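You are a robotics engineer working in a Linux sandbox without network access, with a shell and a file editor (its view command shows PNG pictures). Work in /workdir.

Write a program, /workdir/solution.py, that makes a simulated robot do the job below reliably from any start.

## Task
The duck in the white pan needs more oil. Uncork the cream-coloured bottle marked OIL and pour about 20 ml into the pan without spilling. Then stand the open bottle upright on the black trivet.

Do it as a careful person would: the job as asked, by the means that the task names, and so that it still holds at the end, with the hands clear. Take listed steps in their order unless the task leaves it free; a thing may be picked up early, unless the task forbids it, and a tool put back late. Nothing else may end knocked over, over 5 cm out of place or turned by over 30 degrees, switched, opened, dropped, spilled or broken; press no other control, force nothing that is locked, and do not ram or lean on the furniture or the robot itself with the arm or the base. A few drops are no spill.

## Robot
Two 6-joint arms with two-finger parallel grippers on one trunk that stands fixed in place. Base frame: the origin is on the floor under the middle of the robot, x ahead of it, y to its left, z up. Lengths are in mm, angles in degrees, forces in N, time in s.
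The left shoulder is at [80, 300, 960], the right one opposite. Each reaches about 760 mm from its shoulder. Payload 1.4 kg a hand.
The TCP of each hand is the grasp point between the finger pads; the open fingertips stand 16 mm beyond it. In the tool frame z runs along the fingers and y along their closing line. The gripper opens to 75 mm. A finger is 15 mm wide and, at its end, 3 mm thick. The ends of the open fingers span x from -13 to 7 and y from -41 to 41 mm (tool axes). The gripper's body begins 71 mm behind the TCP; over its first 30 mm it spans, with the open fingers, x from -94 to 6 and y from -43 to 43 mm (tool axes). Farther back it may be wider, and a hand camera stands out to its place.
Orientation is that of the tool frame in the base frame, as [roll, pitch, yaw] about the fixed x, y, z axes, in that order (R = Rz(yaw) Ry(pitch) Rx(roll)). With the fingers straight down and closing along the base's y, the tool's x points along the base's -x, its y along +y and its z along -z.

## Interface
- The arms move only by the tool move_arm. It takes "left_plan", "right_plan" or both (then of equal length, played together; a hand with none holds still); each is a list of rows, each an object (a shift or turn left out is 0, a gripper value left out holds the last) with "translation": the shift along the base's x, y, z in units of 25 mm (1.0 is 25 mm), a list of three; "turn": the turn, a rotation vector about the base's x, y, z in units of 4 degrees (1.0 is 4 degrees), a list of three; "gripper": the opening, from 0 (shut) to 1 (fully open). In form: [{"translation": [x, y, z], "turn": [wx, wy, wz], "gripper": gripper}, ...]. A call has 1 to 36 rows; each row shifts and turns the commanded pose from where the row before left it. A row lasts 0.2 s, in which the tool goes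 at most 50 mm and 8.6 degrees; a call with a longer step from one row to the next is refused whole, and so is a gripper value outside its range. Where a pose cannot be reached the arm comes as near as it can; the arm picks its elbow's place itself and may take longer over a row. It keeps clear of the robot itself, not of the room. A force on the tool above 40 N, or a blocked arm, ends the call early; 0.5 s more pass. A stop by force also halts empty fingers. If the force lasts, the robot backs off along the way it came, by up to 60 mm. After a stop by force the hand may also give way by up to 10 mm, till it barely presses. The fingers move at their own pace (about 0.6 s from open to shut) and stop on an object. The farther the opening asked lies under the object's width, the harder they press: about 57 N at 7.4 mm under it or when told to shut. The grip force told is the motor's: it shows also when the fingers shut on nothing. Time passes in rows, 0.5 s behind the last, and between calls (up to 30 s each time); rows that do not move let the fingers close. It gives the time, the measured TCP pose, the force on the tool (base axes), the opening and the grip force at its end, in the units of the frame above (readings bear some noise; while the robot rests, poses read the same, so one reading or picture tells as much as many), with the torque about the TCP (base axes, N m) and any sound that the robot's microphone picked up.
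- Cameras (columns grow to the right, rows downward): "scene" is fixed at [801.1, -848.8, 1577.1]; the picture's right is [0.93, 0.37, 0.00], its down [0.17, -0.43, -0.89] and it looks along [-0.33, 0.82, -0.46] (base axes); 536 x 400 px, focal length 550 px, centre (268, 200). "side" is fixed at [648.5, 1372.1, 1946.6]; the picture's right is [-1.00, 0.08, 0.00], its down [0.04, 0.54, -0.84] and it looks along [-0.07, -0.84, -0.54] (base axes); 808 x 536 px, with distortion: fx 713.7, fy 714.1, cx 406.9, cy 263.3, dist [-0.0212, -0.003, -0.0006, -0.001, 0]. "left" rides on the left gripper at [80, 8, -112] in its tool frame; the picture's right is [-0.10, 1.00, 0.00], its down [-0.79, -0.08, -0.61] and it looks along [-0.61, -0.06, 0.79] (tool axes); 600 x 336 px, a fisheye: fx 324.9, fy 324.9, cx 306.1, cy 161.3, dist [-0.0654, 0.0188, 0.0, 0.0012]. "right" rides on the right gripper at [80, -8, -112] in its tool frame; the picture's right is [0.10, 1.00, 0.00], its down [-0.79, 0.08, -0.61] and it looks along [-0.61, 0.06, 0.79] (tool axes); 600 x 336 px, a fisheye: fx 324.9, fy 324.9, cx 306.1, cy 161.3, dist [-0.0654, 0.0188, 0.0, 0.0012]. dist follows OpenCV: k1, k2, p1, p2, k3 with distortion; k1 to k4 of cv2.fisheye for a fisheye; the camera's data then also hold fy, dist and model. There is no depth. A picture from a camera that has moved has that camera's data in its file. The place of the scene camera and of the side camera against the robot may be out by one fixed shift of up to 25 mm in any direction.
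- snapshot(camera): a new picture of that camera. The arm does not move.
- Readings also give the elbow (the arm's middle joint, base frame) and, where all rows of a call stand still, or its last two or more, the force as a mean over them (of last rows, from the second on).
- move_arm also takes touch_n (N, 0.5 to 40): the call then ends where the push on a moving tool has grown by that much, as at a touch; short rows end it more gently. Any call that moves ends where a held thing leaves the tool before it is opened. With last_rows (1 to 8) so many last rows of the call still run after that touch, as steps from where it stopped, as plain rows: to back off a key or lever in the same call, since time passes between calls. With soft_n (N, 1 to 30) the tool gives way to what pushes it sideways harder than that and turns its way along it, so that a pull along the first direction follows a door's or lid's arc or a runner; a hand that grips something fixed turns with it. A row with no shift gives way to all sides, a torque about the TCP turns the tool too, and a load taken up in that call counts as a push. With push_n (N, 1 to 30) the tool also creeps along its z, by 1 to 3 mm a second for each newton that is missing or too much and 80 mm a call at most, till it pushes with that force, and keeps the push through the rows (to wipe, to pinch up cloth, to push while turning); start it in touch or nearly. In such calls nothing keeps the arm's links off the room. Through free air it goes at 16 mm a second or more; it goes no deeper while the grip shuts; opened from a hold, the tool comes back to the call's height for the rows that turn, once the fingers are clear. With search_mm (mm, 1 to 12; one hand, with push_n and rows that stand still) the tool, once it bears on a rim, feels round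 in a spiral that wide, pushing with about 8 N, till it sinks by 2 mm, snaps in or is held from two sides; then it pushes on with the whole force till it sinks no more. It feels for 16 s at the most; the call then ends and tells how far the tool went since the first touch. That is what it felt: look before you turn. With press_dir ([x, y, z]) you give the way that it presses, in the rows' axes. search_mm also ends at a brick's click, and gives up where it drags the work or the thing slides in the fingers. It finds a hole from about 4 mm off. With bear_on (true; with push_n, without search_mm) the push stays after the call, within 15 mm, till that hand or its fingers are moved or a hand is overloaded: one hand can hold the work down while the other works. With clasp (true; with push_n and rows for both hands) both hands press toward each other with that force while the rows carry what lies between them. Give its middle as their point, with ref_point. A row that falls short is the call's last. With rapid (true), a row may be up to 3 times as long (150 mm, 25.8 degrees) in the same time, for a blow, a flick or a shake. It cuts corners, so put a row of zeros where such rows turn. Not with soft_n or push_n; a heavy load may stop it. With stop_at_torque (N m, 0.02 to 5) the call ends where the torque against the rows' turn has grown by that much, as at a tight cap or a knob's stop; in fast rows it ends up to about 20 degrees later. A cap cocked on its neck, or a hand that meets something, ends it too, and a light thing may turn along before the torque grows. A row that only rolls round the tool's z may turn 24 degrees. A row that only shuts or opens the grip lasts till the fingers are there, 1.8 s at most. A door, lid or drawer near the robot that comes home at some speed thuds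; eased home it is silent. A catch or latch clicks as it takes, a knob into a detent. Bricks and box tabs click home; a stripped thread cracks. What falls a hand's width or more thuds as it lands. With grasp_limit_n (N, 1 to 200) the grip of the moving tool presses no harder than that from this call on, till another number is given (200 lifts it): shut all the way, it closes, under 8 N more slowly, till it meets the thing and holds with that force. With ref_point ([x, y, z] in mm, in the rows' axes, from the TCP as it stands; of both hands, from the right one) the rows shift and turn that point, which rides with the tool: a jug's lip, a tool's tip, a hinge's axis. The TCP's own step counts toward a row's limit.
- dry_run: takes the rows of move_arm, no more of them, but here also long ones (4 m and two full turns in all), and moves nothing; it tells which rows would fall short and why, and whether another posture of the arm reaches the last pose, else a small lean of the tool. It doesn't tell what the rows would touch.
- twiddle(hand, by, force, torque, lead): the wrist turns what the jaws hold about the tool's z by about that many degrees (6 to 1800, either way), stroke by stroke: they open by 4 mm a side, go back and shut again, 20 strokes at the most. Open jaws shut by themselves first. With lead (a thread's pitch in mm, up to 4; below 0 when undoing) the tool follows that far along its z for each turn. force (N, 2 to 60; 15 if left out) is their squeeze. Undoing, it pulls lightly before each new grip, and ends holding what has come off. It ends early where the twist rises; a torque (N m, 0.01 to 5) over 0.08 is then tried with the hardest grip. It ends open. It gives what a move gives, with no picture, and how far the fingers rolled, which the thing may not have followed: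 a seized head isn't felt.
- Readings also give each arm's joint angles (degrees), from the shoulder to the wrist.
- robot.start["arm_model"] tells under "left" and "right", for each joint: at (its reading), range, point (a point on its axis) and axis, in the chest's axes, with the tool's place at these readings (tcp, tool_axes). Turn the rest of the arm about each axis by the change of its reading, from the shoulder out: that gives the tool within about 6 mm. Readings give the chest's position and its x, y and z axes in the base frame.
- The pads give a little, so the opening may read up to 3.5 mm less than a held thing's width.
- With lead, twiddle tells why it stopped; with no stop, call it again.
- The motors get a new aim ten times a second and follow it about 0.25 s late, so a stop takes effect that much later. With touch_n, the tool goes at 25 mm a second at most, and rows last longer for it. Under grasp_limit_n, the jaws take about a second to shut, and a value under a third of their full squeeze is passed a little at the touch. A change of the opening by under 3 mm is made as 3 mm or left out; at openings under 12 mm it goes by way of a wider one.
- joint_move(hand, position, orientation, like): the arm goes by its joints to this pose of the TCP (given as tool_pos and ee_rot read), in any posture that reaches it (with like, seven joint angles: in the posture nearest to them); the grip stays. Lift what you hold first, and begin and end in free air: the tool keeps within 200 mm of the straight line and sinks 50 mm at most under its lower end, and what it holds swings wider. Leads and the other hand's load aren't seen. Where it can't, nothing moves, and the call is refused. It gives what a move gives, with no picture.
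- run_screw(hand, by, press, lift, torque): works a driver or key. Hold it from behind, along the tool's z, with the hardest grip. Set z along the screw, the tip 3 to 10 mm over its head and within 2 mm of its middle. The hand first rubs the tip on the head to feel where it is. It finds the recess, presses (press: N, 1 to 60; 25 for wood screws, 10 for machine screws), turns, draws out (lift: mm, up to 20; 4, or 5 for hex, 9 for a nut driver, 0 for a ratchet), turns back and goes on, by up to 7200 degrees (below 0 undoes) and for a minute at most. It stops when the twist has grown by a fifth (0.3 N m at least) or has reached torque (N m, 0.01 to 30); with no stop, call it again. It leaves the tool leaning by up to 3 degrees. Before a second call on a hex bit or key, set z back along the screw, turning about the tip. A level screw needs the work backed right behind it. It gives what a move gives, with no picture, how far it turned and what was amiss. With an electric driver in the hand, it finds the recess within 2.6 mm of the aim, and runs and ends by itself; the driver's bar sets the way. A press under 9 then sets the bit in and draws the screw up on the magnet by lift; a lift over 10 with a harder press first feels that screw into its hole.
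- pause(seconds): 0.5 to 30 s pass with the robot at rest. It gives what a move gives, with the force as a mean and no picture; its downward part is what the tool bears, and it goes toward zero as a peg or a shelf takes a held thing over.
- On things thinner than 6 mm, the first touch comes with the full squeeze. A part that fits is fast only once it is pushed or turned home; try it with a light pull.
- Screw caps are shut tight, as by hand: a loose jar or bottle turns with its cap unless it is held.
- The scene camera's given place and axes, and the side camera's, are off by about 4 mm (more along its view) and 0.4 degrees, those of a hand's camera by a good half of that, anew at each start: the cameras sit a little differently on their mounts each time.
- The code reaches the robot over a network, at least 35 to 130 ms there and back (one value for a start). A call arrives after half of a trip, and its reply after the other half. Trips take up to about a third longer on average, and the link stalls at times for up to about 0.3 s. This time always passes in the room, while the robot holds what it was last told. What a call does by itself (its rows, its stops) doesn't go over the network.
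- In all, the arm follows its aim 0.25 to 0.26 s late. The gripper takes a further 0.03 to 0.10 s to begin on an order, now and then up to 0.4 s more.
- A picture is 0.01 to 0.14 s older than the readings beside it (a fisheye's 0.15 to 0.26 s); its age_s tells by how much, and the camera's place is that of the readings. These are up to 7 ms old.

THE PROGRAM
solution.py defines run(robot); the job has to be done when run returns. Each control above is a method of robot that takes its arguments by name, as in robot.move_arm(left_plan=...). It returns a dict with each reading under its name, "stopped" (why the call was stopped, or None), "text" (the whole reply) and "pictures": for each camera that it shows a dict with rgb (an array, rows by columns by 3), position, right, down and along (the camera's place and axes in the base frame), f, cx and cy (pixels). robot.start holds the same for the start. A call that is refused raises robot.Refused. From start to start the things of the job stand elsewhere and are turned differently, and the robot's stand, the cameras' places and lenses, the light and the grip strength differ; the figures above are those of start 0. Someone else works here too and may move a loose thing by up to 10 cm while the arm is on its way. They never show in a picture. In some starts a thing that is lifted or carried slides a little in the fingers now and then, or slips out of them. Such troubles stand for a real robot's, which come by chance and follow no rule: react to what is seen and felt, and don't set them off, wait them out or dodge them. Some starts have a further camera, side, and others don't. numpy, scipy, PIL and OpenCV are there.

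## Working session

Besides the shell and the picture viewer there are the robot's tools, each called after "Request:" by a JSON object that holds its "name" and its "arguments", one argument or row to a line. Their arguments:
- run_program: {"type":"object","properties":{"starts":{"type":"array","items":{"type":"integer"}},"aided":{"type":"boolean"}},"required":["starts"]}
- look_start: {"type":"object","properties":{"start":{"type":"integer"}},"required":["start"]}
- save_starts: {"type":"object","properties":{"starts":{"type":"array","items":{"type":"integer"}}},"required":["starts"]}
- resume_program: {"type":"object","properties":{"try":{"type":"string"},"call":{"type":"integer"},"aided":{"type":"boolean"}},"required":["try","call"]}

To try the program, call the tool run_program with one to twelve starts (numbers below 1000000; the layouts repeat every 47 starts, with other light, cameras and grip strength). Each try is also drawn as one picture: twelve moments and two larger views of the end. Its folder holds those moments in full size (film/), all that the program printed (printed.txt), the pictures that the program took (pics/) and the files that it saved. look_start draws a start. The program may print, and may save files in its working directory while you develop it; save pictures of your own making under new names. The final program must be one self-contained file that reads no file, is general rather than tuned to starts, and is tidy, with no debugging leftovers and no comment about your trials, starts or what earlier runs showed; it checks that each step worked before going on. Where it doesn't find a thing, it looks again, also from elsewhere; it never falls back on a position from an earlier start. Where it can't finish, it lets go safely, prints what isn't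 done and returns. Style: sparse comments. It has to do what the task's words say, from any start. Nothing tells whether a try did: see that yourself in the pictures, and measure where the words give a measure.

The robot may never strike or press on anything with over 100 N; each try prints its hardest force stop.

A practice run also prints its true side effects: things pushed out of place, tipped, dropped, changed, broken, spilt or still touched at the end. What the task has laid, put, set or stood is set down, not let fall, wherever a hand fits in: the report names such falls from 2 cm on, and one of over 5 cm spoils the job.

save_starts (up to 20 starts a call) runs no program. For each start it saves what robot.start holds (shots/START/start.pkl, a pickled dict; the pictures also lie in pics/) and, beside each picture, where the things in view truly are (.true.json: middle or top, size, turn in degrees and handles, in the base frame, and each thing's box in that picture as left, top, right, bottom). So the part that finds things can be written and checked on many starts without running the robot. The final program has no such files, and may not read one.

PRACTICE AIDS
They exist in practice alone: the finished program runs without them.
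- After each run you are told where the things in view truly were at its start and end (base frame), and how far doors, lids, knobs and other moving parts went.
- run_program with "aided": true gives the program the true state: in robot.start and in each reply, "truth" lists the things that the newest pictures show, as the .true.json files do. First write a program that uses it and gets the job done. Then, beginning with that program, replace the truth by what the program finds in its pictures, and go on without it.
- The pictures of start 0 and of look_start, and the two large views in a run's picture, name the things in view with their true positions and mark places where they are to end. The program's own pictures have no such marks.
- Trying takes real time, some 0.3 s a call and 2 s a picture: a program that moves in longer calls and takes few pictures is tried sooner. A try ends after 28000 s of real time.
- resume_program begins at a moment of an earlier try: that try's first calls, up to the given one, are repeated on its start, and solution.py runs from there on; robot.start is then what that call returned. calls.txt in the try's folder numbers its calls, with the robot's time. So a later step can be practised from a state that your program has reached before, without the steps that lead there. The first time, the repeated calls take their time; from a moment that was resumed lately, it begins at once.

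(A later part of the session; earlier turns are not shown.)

```bash
cd /workdir && ls && cat build.sh && wc -l parts/* && cat parts/1_geo.py parts/2_vision.py
```

```text
build.sh
dev
parts
pics
runs
shots
solution.py
start0
t29.pkl
#!/bin/bash
cd /workdir; cat parts/*.py "$@" > solution.py; python -c "exec(open('solution.py').read())"
  155 parts/1_geo.py
  381 parts/2_vision.py
   98 parts/3_motion.py
  483 parts/4_job.py
 1117 total
"""Uncork the oil bottle, pour about 20 ml into the pan, stand the bottle on the trivet.

Lengths are in mm and angles in degrees, in the base frame. A pose is (position, rotation matrix).
"""
import time
from contextlib import suppress
from functools import cached_property
from itertools import product

import cv2
import numpy as np
from scipy.ndimage import gaussian_filter, maximum_filter, minimum_filter
from scipy.spatial.transform import Rotation

UP = np.array([0.0, 0.0, 1.0])
COUNTER_Z = 900.0
TRIVET_Z, TRIVET_RADIUS = 918.0, 90.0
PAN_RIM_Z, PAN_RADIUS, PAN_DEPTH = 963.0, 150.0, 54.0
NECK_HEIGHT, LIP_HEIGHT, CORK_HEIGHT = 136.0, 152.0, 161.0  # over the bottle's foot
BOTTLE_WEIGHT = 3.0  # N
# Grips on the standing bottle: (TCP short of its axis, TCP over its foot, pitch of the fingers).
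GRIP = 6.0, 87.0, 14.0  # as low as leaves the lip in view of the hand's camera
PINCH = 5.5, 169.0, 42.0  # on the cork, clear of the lip and of the other hand
OVER, BEFORE, NEAR = (90, 205, 40), (62, 155, 31), (30, 114, 20)  # the way to GRIP
# From the middle of the pan's rim: where the hand's camera has the rim in view, where the oil falls beside
# the duck, and where the hand is out of the way of what spatters.
NEAR_SIDE, BARE_SPOT, ASIDE = np.array([[-70.0, -55, 50], [-28, -8, 40], [-200, -60, 120]])
FIRST_TILT = 76.0  # no oil comes yet
# 20 ml run out at this tilt beyond the first drops (per mm of the gripped width) in this many seconds.
DOSE_TILT, DOSE_TIME = 0.106, 2.0


class Trouble(Exception):
    """A step of the job did not work."""


class Stopped(Trouble):
    """A move ended early."""


# ---------------------------------------------------------------- geometry

def unit(v):
    return v / (np.linalg.norm(v, axis=-1, keepdims=True) + 1e-12)


def rotation(vector):
    return Rotation.from_rotvec(vector, degrees=True).as_matrix()


def rotvec(matrix):
    return Rotation.from_matrix(matrix).as_rotvec(degrees=True)


def level(heading):
    return np.array([np.cos(np.radians(heading)), np.sin(np.radians(heading)), 0.0])


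def bearing(v):
    return np.degrees(np.arctan2(v[1], v[0]))


def lean(axis):
    return np.degrees(np.arccos(np.clip(axis[2], -1, 1)))


def hand_axes(heading, pitch, roll=0.0):
    """Tool axes with the fingers pointing along heading and pitch degrees below level."""
    z = level(heading) * np.cos(np.radians(pitch)) - UP * np.sin(np.radians(pitch))
    y = level(heading + 90)
    return np.column_stack([np.cross(y, z), y, z]) @ rotation(roll * UP)


def hold(back, height, pitch, heading=0.0):
    """The hand's pose in the frame of a standing thing."""
    return height * UP - back * level(heading), hand_axes(heading, pitch)


def compose(outer, inner):
    return outer[0] + outer[1] @ inner[0], outer[1] @ inner[1]


def inverse(pose):
    return -pose[1].T @ pose[0], pose[1].T


def approach(bottle, heading, stage):
    """The hand's pose at a stage of its way to the bottle, square to the face that is nearest to heading."""
    return compose(bottle, hold(*stage, 90 * round(bearing(level(heading) @ bottle[1]) / 90)))


def difference(start, end):
    return end[0] - start[0], rotvec(end[1] @ start[1].T)


def apart(a, b):
    return np.linalg.norm((a - b)[:2])


class Chain:
    """Kinematics of one arm."""

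    JOINTS = [0, 1, 3, 4, 5, 6]
    STIFFNESS = np.array([80.0, 80.0, 80.0, 10.0, 10.0, 10.0])  # N m / rad

    def __init__(self, start, hand):
        model, chest = start["arm_model"][hand], np.array(start["chest position"])
        self.zero = np.array(model["at"])[self.JOINTS]
        self.limits = np.array(model["range"])[self.JOINTS]
        self.points = np.array(model["point"])[self.JOINTS] + chest
        self.axes = unit(np.array(model["axis"])[self.JOINTS])
        self.tool = (np.array(model["tcp"]) + chest,
                     Rotation.from_matrix(np.array(model["tool_axes"]).T).as_matrix())
        self.shoulder = self.points[0]

    def forward(self, q):
        """The tool pose and the Jacobian (shift rows, then turn rows, per radian)."""
        link, points, axes = (np.zeros(3), np.eye(3)), [], []
        for point, axis, angle in zip(self.points, self.axes, q - self.zero):
            points.append(link[0] + link[1] @ point)
            axes.append(link[1] @ axis)
            turn = rotation(axis * angle)
            link = compose(link, (point - turn @ point, turn))
        tool = compose(link, self.tool)
        return tool, np.vstack([np.cross(axes, tool[0] - points).T, np.transpose(axes)])

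    def solve(self, pose):
        """Joint angles for a pose, or None."""
        q, scale = np.array([0.0, 20, 110, 0, 90, 0]), np.array([1, 1, 1, 200, 200, 200.0])
        for _ in range(30):
            (p, axes), jacobian = self.forward(q)
            error = scale * np.r_[pose[0] - p, np.radians(rotvec(pose[1] @ axes.T))]
            if np.linalg.norm(error) < 0.5:
                return q
            jacobian = scale[:, None] * jacobian
            step = np.degrees(np.linalg.solve(jacobian.T @ jacobian + 25 * np.eye(6), jacobian.T @ error))
            q = np.clip(q + step * min(1, 20 / np.abs(step).max()), *self.limits.T)
        return None

    def margin(self, *poses):
        """Degrees left to the nearest joint limit, straight elbow or folded wrist; below 0 if out of reach."""
        least = 90.0
        for pose in poses:
            q = self.solve(pose)
            if q is None:
                return -1.0
            least = min(least, *(q - self.limits[:, 0]), *(self.limits[:, 1] - q), q[2] - 32, 80 - abs(q[4] - 90))
        return least

    def strain(self, q, force):
        """As a function of n, the command with which the soft joints put out n times this force at the TCP."""
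        give = np.degrees(self.forward(q)[1][:3].T @ force / 1000 / self.STIFFNESS)
        return lambda n: self.forward(q + n * give)[0]


# ---------------------------------------------------------------- pictures

def ramp(x, low, high):
    return np.clip((x - low) / (high - low), 0, 1)


def sample(image, pixels):
    flat = pixels.reshape(-1, pixels.shape[-2], 2).astype(np.float32)
    values = cv2.remap(image, flat, None, cv2.INTER_LINEAR, borderMode=cv2.BORDER_REPLICATE)
    return values.reshape(pixels.shape[:-1] + image.shape[2:])


class View:
    """A picture with its camera; for a hand's camera also the hand's pose and opening."""

    def __init__(self, picture, hand=None, gap=None):
        self.rgb = np.asarray(picture["rgb"], np.float32)[..., :3]
        self.eye = np.array(picture["position"], float)
        self.axes = Rotation.from_matrix([picture[key] for key in ("right", "down", "along")]).as_matrix()
        self.focal = np.array([picture["f"], picture.get("fy", picture["f"])])
        self.middle = np.array([picture["cx"], picture["cy"]])
        self.dist = picture.get("dist", [0.0] * 5)
        self.fisheye = picture.get("model") == "fisheye"
        self.hand, self.gap = hand, gap

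    def project(self, points):
        x, y, z = np.moveaxis((points - self.eye) @ self.axes.T, -1, 0)
        k = self.dist
        if self.fisheye:
            r = np.hypot(x, y) + 1e-9
            angle = np.arctan2(r, z)
            gain = angle * np.polyval([k[3], k[2], k[1], k[0], 1], angle ** 2) / r
        else:
            z = np.maximum(z, 1e-3)
            r2 = np.minimum((x * x + y * y) / z ** 2, 1.5)
            gain = np.polyval([k[4], k[1], k[0], 1], r2) / z
        return np.stack([x * gain, y * gain], -1) * self.focal + self.middle

    def sees(self, points):
        """Which points lie in the picture and not behind the camera's own gripper."""
        u, v = np.moveaxis(self.project(points), -1, 0)
        seen = (u > 2) & (v > 2) & (u < self.rgb.shape[1] - 3) & (v < self.rgb.shape[0] - 3)
        if self.hand is not None:
            eye, ray = (self.eye - self.hand[0]) @ self.hand[1], (points - self.eye) @ self.hand[1]
            length = np.linalg.norm(ray, axis=-1)
            for reach in range(78, 190, 6):
                x, y, z = np.moveaxis(eye + ray * (reach / length)[..., None], -1, 0)
                out = np.abs(y) - self.gap / 2
                finger = (z < 18) & (x > 0.93 * z - 30) & (out > 0) & (out < 9 - 0.25 * z)
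                body = (z < -66) & (np.abs(y) < 55)
                seen &= ~((finger | body) & (x < 10) & (reach < length))
        return seen

    @cached_property
    def colour(self):
        """Log brightness, red-green and yellow-blue, scaled so that faint changes of hue count."""
        r, g, b = np.moveaxis(np.log(self.rgb + 30), -1, 0)
        return np.dstack([gaussian_filter((r + g + b) / 3, 0.7),
                          gaussian_filter(2.5 * (r - g), 1.0), gaussian_filter(2.0 * ((r + g) / 2 - b), 1.0)])

    @cached_property
    def tensor(self):
        dv, du = np.gradient(self.colour, axis=(0, 1))
        return np.dstack([(du * du).sum(-1), (dv * dv).sum(-1), (du * dv).sum(-1)])

    def edge(self, pixels, normals):
        """The strength of edges across the normals, less that of edges along them."""
        uu, vv, uv = np.moveaxis(sample(self.tensor, pixels), -1, 0)
        nu, nv = np.moveaxis(normals, -1, 0)
        return np.sqrt(np.maximum((uu - vv) * (nu * nu - nv * nv) + 4 * uv * nu * nv - 0.4 * (uu + vv), 0))

    @cached_property
    def woodiness(self):
        r, g, b = np.moveaxis(gaussian_filter(self.rgb, (0.6, 0.6, 0)), -1, 0)
        hue = (g - b) / np.maximum(r - b, 1)
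        return ramp((r - b) / (r + 10), 0.15, 0.45) * ramp(hue, 0.18, 0.33) * ramp(hue, 0.8, 0.65)


# The inner and the outer edge of a finger as its camera sees them (tool axes, y from the pad).
FINGER = {-1: [(-4.4, 0, 14), (-12.6, 0, 6), (-25.8, 0, -13), (-38.3, 0, -33)],
          1: [(6, 3.6, 10), (6, 7.9, -13), (6, 14.4, -28), (6, 21.8, -46), (6, 25, -55)]}


def mount_error(view):
    """How far a hand's camera sits from its given place (tool axes), judged by the outline of the dark fingers."""
    edges = np.vstack([np.linspace((*a, outward), (*b, outward), 8)
                       for outward, line in FINGER.items() for a, b in zip(line, line[1:])]) + [0, view.gap / 2, 0, 0]
    edges = np.vstack([edges, edges * [1, -1, 1, -1]])
    best = np.zeros(3)
    for step, count in ((1.6, 8), (0.4, 5)):
        shifts = best + step * np.array(list(product(range(-count, count + 1), repeat=3)))
        points = edges[:, :3] - shifts[:, None]
        outside, inside = (sample(view.colour[..., 0], view.project(view.hand[0] + (points + side * edges[:, 3:] * [0, 1, 0]) @ view.hand[1].T))
                           for side in (step, -step))
        score = np.tanh(2 * (outside - inside)).mean(-1)
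        best = shifts[score.argmax()]
    return best if score.max() > 0.3 else np.zeros(3)


# ---------------------------------------------------------------- the bottle and its cork

def surface(profile, aspect=1.0, power=2.0):
    """Points and normals of a body whose superelliptic section follows a (radius, height) profile."""
    profile = np.array(profile, float)
    rings = np.vstack([np.linspace(a, b, int(np.linalg.norm(b - a) / 3) + 1, endpoint=False)
                       for a, b in zip(profile, profile[1:])] + [profile[-1]])
    angles = np.linspace(0, 2 * np.pi, 48, endpoint=False)
    section = np.column_stack([np.cos(angles), np.sin(angles), 0 * angles])
    section = section / (np.abs(section) ** power).sum(1, keepdims=True) ** (1 / power) * [1, aspect, 0]
    points = rings[:, :1, None] * section + rings[:, 1:, None] * UP
    return points, unit(np.cross(np.roll(points, -1, 1) - np.roll(points, 1, 1), np.gradient(points, axis=0)))


PROFILE = [(20, 0), (22.5, 0.3), (24, 1.5), (24.5, 4), (24.5, 106), (23.7, 112), (20.8, 118), (11.3, 131),
           (11.2, 146), (12.5, 148), (12.5, 151), (12, 151.8), (10.5, 152)]
BOTTLE = [surface(PROFILE, 43 / 49, 5.4)]
SHOULDER = [surface([(24.5, 95)] + PROFILE[4:], 43 / 49, 5.4)]
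CORKED = [surface(PROFILE[:-2], 43 / 49, 5.4),
          surface([(11, 153.9), (12.2, 154), (12.7, 155), (13.5, 166), (12.9, 168), (11.5, 169), (9, 169.2)])]


def outline(shapes, pose, view):
    """The visible points of the shapes' silhouette, their pixels and the normals in the picture."""
    eye, found = (view.eye - pose[0]) @ pose[1], []
    for points, normals in shapes:
        both = np.concatenate([points, normals], -1)
        facing = ((points - eye) * normals).sum(-1)
        for a, b, fa, fb in ((both, np.roll(both, 1, 1), facing, np.roll(facing, 1, 1)),
                             (both[1:], both[:-1], facing[1:], facing[:-1])):
            cut = fa * fb < 0
            found.append(a[cut] + (b[cut] - a[cut]) * (fa[cut] / (fa[cut] - fb[cut]))[:, None])
    found = np.vstack(found)
    points, normals = pose[0] + found[:, :3] @ pose[1].T, found[:, 3:] @ pose[1].T
    seen = view.sees(points)
    points, normals = points[seen], normals[seen]
    pixels = view.project(points)
    cell = 1.5 * view.focal[0] / np.linalg.norm(pose[0] + 100 * pose[1][:, 2] - view.eye)
    _, kept = np.unique((pixels // cell) @ [1, 4096], return_index=True)
    return points[kept], pixels[kept], unit(view.project(points[kept] + normals[kept]) - pixels[kept])


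def support(shapes, pose, view):
    """How well the picture's edges bear out the silhouette, from 0 to 1."""
    _, pixels, normals = outline(shapes, pose, view)
    if len(pixels) < 20:
        return 0.0
    before, on, beyond = view.edge(pixels + np.array([-1.5, 0, 1.5])[:, None, None] * normals, normals)
    return float(np.mean(on / (0.015 + np.maximum(on, np.maximum(before, beyond))) * ramp(on / (1e-6 + np.maximum(before, beyond)), 0.6, 1.3)))


def fit(shapes, pose, view, spread, widths=(4, 3, 2, 1.5, 1, 1), prior=None):
    """Draw the silhouette onto the edges. spread: how far shift (mm) and turn (degrees) may be off the prior."""
    prior = prior or pose
    stiffness = 4 / np.square(spread)
    for width in widths:
        points, pixels, normals = outline(shapes, pose, view)
        if len(pixels) < 20:
            break
        offsets = np.linspace(-2.5, 2.5, 21) * max(width, 1.2)
        strength = view.edge(pixels[:, None] + offsets[:, None] * normals[:, None], normals[:, None])
        near = np.exp(-0.5 * (offsets / (1.5 * width)) ** 2)
        likely = strength ** 2 * (strength / (0.01 + maximum_filter(strength, (1, 7)))) ** 2 / (strength + 0.03) ** 1.5 * near
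        total = likely.sum(1) + 1e-9
        wanted = likely @ offsets / total
        weight = total / (total + 0.1) / (1 + (wanted / width) ** 2)
        pivot = pose[0] + 100 * pose[1][:, 2]
        motions = [axis + 0 * points for axis in pose[1].T] + [np.radians(np.cross(axis, points - pivot)) for axis in pose[1].T]
        jacobian = ((view.project(points + np.array(motions)) - pixels) * normals).sum(-1)
        off = np.r_[(prior[0] + 100 * prior[1][:, 2] - pivot) @ pose[1], rotvec(pose[1].T @ prior[1])]
        step = np.linalg.solve((jacobian * weight) @ jacobian.T + np.diag(stiffness),
                               jacobian @ (weight * wanted) + stiffness * off)
        axes = pose[1] @ rotation(step[3:])
        pose = pivot + pose[1] @ step[:3] - 100 * axes[:, 2], axes
    return pose


def cork_candidates(view, places, count):
    """The places of a grid at which the picture shows a cork-sized spot of wood."""
    pixels = view.project(places)
    scale = view.focal[0] / np.linalg.norm(places - view.eye, axis=-1)[..., None]
    sums = cv2.integral(view.woodiness, sdepth=cv2.CV_32F)

    def total(half):
        return sum(du * dv * sample(sums, pixels + 0.5 + half * scale * [du, dv]) for du in (-1, 1) for dv in (-1, 1))

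    score = (total(8) / 256 - (total(26) - total(17)) / 1548) / scale[..., 0] ** 2 * view.sees(places)
    peaks = (score == maximum_filter(score, 9)) & (score > max(0.15, 0.5 * score.max()))
    return places[peaks][np.argsort(-score[peaks])[:count]]


def grid(origin, first, second):
    return origin + first[:, None] + second[None]


def plane(xs, ys, z):
    return grid(z * UP, np.outer(xs, [1, 0, 0]), np.outer(ys, [0, 1, 0]))


def cork_of(pose):
    return pose[0] + CORK_HEIGHT * pose[1][:, 2]


def best_fit(shapes, starts, view, spread):
    """The support and the pose of the best fit from any of the starting poses."""
    def ranked(pairs, widths):
        poses = [(fit(shapes, pose, view, spread, widths, start), start) for pose, start in pairs]
        return sorted(((support(shapes, pose, view), pose, start) for pose, start in poses), key=lambda r: -r[0])

    rough = ranked([(start, start) for start in starts], (3, 2, 1.5))
    fine = ranked([(pose, start) for _, pose, start in rough[:6]], (2, 1.5, 1, 1, 1))
    return fine[0][:2] if fine else (0.0, None)


def bottle_starts(view, corks, axes, yaws=(0,), ranges=(1,), leans=(0,)):
    for cork, yaw, scale, tip in product(corks, yaws, ranges, leans):
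        turned = rotation(tip * view.axes[2]) @ axes @ rotation(yaw * UP)
        yield view.eye + scale * (cork - view.eye) - CORK_HEIGHT * turned[:, 2], turned


def search_bottle(view):
    """Look for the corked bottle all over the front of the counter."""
    corks = cork_candidates(view, plane(np.arange(300, 720, 4), np.arange(-480, 400, 4), COUNTER_Z + CORK_HEIGHT), 4)
    if view.hand is None:
        return best_fit(CORKED, bottle_starts(view, corks, np.eye(3), range(0, 180, 30)), view, [10, 10, 4, 1, 1, 20])
    starts = bottle_starts(view, corks[:2], np.eye(3), range(0, 180, 30), (0.8, 0.9, 1, 1.1, 1.22))
    return best_fit(CORKED, starts, view, [25, 25, 25, 4, 4, 20])


def across(view, reach, step):
    steps = np.arange(-reach, reach + step / 2, step)
    return grid(0, np.outer(steps, view.axes[0]), np.outer(steps, view.axes[1]))


def snapped(view, shapes, starts, reach, count):
    """The starting poses, shifted across the view to where their silhouettes meet most edges."""
    for place, axes in starts:
        shifts = across(view, reach, 2 * np.linalg.norm(place + 100 * axes[:, 2] - view.eye) / view.focal[0])
        points, _, normals = outline(shapes, (place, axes), view)
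        if len(points) > 20:
            strength = view.edge(view.project(points[::3] + shifts[..., None, :]), normals[::3])
            score = (strength / (strength + 0.03)).mean(-1)
            peaks = score == maximum_filter(score, 5)
            yield from ((place + shift, axes) for shift in shifts[peaks][np.argsort(-score[peaks])[:count]])


def measure_corked(view, guess, reach, yaws=(0,), twist=1):
    """Fit the corked bottle within reach of where it is expected; it may lean otherwise than expected."""
    corks = cork_candidates(view, cork_of(guess) + across(view, reach, 2), 2)
    starts = bottle_starts(view, corks, guess[1], yaws, (0.8, 0.87, 0.94, 1, 1.07, 1.15), (-8, -4, 0, 4, 8))
    return best_fit(CORKED, snapped(view, CORKED, starts, 6, 1), view, [25, 25, 25, 3, 3, twist])


def measure_close(view, shapes, guess):
    """Fit shapes that are nearly where they are expected."""
    starts = bottle_starts(view, [cork_of(guess)], guess[1], (0,), (0.9, 0.95, 1, 1.05, 1.1), (-2, 0, 2))
    return best_fit(shapes, snapped(view, shapes, starts, 14, 2), view, [10, 10, 10, 0.5, 0.5, 0.5])


def measure_open(view, guess):
    starts = bottle_starts(view, [cork_of(guess)], guess[1], (0,), (0.9, 1, 1.1), (-6, 0, 6))
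    return best_fit(BOTTLE, snapped(view, BOTTLE, starts, 55, 2), view, [25, 25, 25, 4, 4, 6])


def measure_held(view, guess):
    """The bottle in the hand whose camera took the picture; it may have slid down or swivelled between the pads."""
    fits = []
    for slide, swivel in product(range(0, 29, 7), (0, -6, 6)):
        prior = compose(guess, (-slide * UP, np.eye(3)))
        start = compose((np.zeros(3), rotation([0, swivel, 0])), prior)
        pose = fit(BOTTLE, compose(view.hand, start), view, [4, 4, 6, 3, 3, 2], (3, 2, 1.5, 1.5, 1, 1), compose(view.hand, prior))
        fits.append(((support(BOTTLE, pose, view) + support(SHOULDER, pose, view)) / 2 - 0.002 * slide, pose))
    score, pose = max(fits, key=lambda found: found[0])
    return score, compose(inverse(view.hand), pose)


# ---------------------------------------------------------------- the trivet and the pan

def find_disc(view, feature, radius, skirt, places):
    """The score (0 to 1) and the middle of the level disc that the feature fills best, among the places."""
    spokes = np.array([level(angle) for angle in range(0, 360, 10)])
    scores = []
    for chunk in np.array_split(places, len(places) // 2000 + 1):
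        middle = chunk[:, None]
        hem = np.clip(2 * (unit((view.eye - middle) * [1, 1, 0]) * spokes).sum(-1, keepdims=True), 0, 1) * skirt * UP
        contrast = sum(np.clip(sample(feature, view.project(middle + (1 - band) * radius * spokes))
                               - sample(feature, view.project(middle + (1 + band) * radius * spokes - hem)), -0.5, 1)
                       for band in (0.05, 0.14)) / 2
        seen = view.sees(middle + radius * spokes)
        scores.append((contrast * seen).sum(1) / np.maximum(seen.sum(1), 0.6 * len(spokes)))
    scores = np.concatenate(scores)
    weights = np.maximum(scores - scores.max() + 0.03, 0) * (np.linalg.norm(places - places[scores.argmax()], axis=1) < 40)
    return scores.max(), weights @ places / weights.sum()


def find_round(view, feature, radius, skirt, region):
    """A hand's camera is placed less surely, so there the distance is judged by the size."""
    places = region.reshape(-1, 3)
    scales = [1] if view.hand is None else [0.8, 0.9, 1, 1.12, 1.25]
    score, middle = find_disc(view, feature, radius, skirt, np.vstack([view.eye + s * (places - view.eye) for s in scales]))
    steps = np.arange(-15, 16, 3.0)
    places = (middle + plane(steps, steps, 0)).reshape(-1, 3)
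    scales = [1] if view.hand is None else np.linspace(0.9, 1.1, 11)
    return find_disc(view, feature, radius, skirt, np.vstack([view.eye + s * (places - view.eye) for s in scales]))


def find_trivet(view, near=None):
    darkness, steps = -gaussian_filter(view.colour[..., 0], 0.7) / 0.8, np.arange(-130, 131, 10)
    region = plane(np.arange(330, 660, 10), np.arange(-400, 500, 10), TRIVET_Z) if near is None else near + plane(steps, steps, 0)
    return find_round(view, darkness, TRIVET_RADIUS, 14, region)


def find_pan(view):
    r, g, b = np.moveaxis(gaussian_filter(view.rgb, (1, 1, 0)), -1, 0)
    creaminess = (np.minimum(r, g) - b) / (np.maximum(r, g) + 60) / 0.1
    return find_round(view, creaminess, PAN_RADIUS, 0, plane(np.arange(600, 1000, 12), np.arange(-450, 300, 12), PAN_RIM_Z))


def measure_rim(view, guess):
    """The middle of the pan's rim from close by, where its dark edge meets the white outside."""
    spokes = np.array([level(angle) for angle in range(0, 360, 3)])
    spokes = spokes[spokes @ unit(view.eye - guess) > 0.3]
    for step, count, width in ((5, 11, 1.5), (2, 10, 0.6)):
        places = guess + step * np.array(list(product(range(-count, count + 1), repeat=3)))
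        points = places[:, None] + (PAN_RADIUS + 1.5) * spokes
        edge, wall = (sample(view.colour[..., 0], view.project(points + out * (spokes - UP))) for out in (-width, width))
        seen = view.sees(points)
        score = (np.tanh(wall - edge) * seen).sum(-1) / np.maximum(seen.sum(-1), 20)
        weights = np.maximum(score - 0.95 * score.max(), 1e-9)
        guess = weights @ places / weights.sum()
    return score.max(), guess


def clutter(view, spot):
    """How much edge the counter shows round a spot."""
    steps = np.arange(-50, 51, 2.0)
    points = (spot + plane(steps, steps, 0)).reshape(-1, 3)
    points = points[view.sees(points)]
    if len(points) < 0.4 * len(steps) ** 2:
        return np.inf
    return np.sqrt(np.percentile(sample(view.tensor, view.project(points))[:, :2].sum(-1), 99))


# ---------------------------------------------------------------- the oil

def change(first, second):
    """How much each pixel's yellowness differs between two pictures, exposure and shake aside."""
    dark, bright = sorted((first, second), key=np.mean)
    levels = [np.percentile(rgb[::2, ::2], np.linspace(0, 100, 41), axis=(0, 1)) for rgb in (dark, bright)]
    dark = np.dstack([np.interp(dark[..., c], levels[0][:, c], levels[1][:, c]) for c in range(3)])
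    a, b = (gaussian_filter(rgb @ [0.25, 0.25, -1], (0.8, 1.6)) for rgb in (dark, bright))
    differs, slope = np.abs(a - b), np.hypot(*np.gradient((a + b) / 2))
    steep = slope > np.percentile(slope, 97)
    shake = np.percentile(differs[steep] / slope[steep], 75)
    return differs - 2 * shake * maximum_filter(slope, 3)


def flicker(views, bottle):
    """How much stirs under the tipped bottle's neck from each picture, taken at rest, to the next."""
    corners = np.array([bottle[0] + height * bottle[1][:, 2] - drop * UP
                        for height, drop in ((122, 5), (160, 5), (164, 45), (122, 45))])
    pixels = np.round(views[0].project(corners)).astype(np.int32)
    region = cv2.fillPoly(np.zeros(views[0].rgb.shape[:2], np.uint8), [pixels], 1) > 0
    return [change(a.rgb, b.rgb)[region].max() for a, b in zip(views, views[1:])]


def yellowing(before, after, rim):
    """How much yellower the bare floor in the pan's middle has become, against the rest of it."""
    steps = np.arange(-100, 101, 2.0)
    points, radius = rim + plane(steps, steps, -PAN_DEPTH), np.hypot(*np.meshgrid(steps, steps))
    old, new = (gaussian_filter(np.log(sample(view.rgb, view.project(points)) + 8), (1, 1, 0)) for view in (before, after))
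    seen = minimum_filter(before.sees(points) & after.sees(points), 5) & (radius < 100)
    bare = seen & (radius < 80)
    if bare.sum() < 200:
        return 0.0
    for unlike, share in ((maximum_filter(old @ [1, -1, 0], 5), 25),
                          (maximum_filter(old.mean(-1), 5) - minimum_filter(old.mean(-1), 5), 40)):
        bare &= unlike <= np.percentile(unlike[bare], share)
    rise = (new - old) @ [0, 1, -1]
    return np.percentile(rise[bare], 75) - np.median(rise[seen])
```

```bash
cd /workdir && cat parts/3_motion.py
```

```text
# ---------------------------------------------------------------- motion

def steps_of(path, marks):
    poses = [path(mark) for mark in marks]
    return list(map(difference, poses, poses[1:]))


class Arms:
    """Moves by the measured pose, so that sag and friction are made up for."""

    def __init__(self, robot):
        self.robot, self.reading = robot, robot.start
        self.chain = {hand: Chain(robot.start, hand) for hand in ("left", "right")}
        self.mount = {hand: mount_error(View(robot.start["pictures"][hand], self.pose(hand), self.gap(hand)))
                      for hand in self.chain}

    def pose(self, hand):
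        return (np.array(self.reading[hand + "_tool_pos"]),
                Rotation.from_euler("xyz", self.reading[hand + "_ee_rot"], degrees=True).as_matrix())

    def joints(self, hand):
        return np.array(self.reading[hand + "_joint angles"])[Chain.JOINTS]

    def gap(self, hand):
        return self.reading[hand + "_finger_gap"]

    def look(self, camera):
        picture = self.robot.snapshot(camera=camera)["pictures"][camera]
        if camera not in self.chain:
            return View(picture)
        picture["position"] = picture["position"] + self.pose(camera)[1] @ self.mount[camera]
        return View(picture, self.pose(camera), self.gap(camera))

    def wait(self, seconds):
        self.reading = self.robot.pause(seconds=seconds)

    def play(self, paths, marks, **options):
        """Step the command along paths (hand: function from a mark to a pose), a row from mark to mark."""
        plans = {hand + "_plan": [{"translation": (shift / 25).tolist(), "turn": (turn / 4).tolist()}
                                  for shift, turn in steps_of(path, marks)] for hand, path in paths.items()}
        for first in range(0, len(marks) - 1, 36):
            self.reading = self.robot.move_arm(**{key: rows[first:first + 36] for key, rows in plans.items()}, **options)
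            if self.reading["stopped"]:
                raise Stopped("a move was %s" % self.reading["stopped"])

    def follow(self, paths, pace, rest):
        """Play paths from 0 to 1 with a soft start and end."""
        size = 8 / pace * max(max(np.linalg.norm(shift) / 40, np.linalg.norm(turn) / 7)
                              for path in paths.values() for shift, turn in steps_of(path, np.linspace(0, 1, 9)))
        count = 1 if size < 0.35 else int(np.ceil(size + 1.5))
        shares = np.minimum(np.minimum(np.arange(1, count + 1), np.arange(count, 0, -1)), 2.5)
        self.play(paths, np.r_[0, np.cumsum(shares) / shares.sum(), np.ones(rest)])

    def shift(self, pace=1.0, rest=0, **moves):
        """Shift and turn the commanded poses, hand=(shift, turn)."""
        self.follow({hand: lambda s, move=move: (s * move[0], rotation(s * move[1]))
                     for hand, move in moves.items()}, pace, rest)

    def go(self, pace=1.0, exact=False, **targets):
        """Move straight to the poses, hand=pose; with exact, correct what is left and come to rest."""
        for attempt in range(4 if exact else 1):
            errors = {hand: difference(self.pose(hand), target) for hand, target in targets.items()}
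            if attempt and all(np.linalg.norm(shift) < 3 and np.linalg.norm(turn) < 1 for shift, turn in errors.values()):
                break
            self.shift(pace, rest=int(exact), **errors)
        if exact and any(np.linalg.norm(self.pose(hand)[0] - target[0]) > 15 for hand, target in targets.items()):
            raise Trouble("a hand did not get where it should")

    def swing(self, **targets):
        """Move to the poses by turning the joints evenly, which keeps them off their limits."""
        paths = {}
        for hand, target in targets.items():
            chain, start, end = self.chain[hand], self.joints(hand), self.chain[hand].solve(target)
            if end is None:
                raise Trouble("a pose is out of reach")
            paths[hand] = lambda s, chain=chain, start=start, end=end: chain.forward(start + s * (end - start))[0]
        self.follow(paths, 1.0, 1)

    def strain(self, hand, force):
        return self.chain[hand].strain(self.joints(hand), force)

    def grip(self, hand, opening):
        self.reading = self.robot.move_arm(**{hand + "_plan": [{"gripper": opening / 75}, {"translation": [0, 0, 0]}]})
        return self.gap(hand)

    def lower(self, hand, depth):
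        """Go down in small steps till the hand no longer follows."""
        start, axes = self.pose(hand)
        heights = [start[2]]
        while start[2] - heights[-1] < depth:
            shift, turn = difference(self.pose(hand), (start, axes))
            self.shift(**{hand: (np.r_[0.7 * shift[:2], -6], 0.7 * turn)})
            heights.append(self.pose(hand)[0][2])
            if len(heights) > 4 and heights[-4] - heights[-1] < 6:
                return
        raise Trouble("nothing was met on the way down")
```

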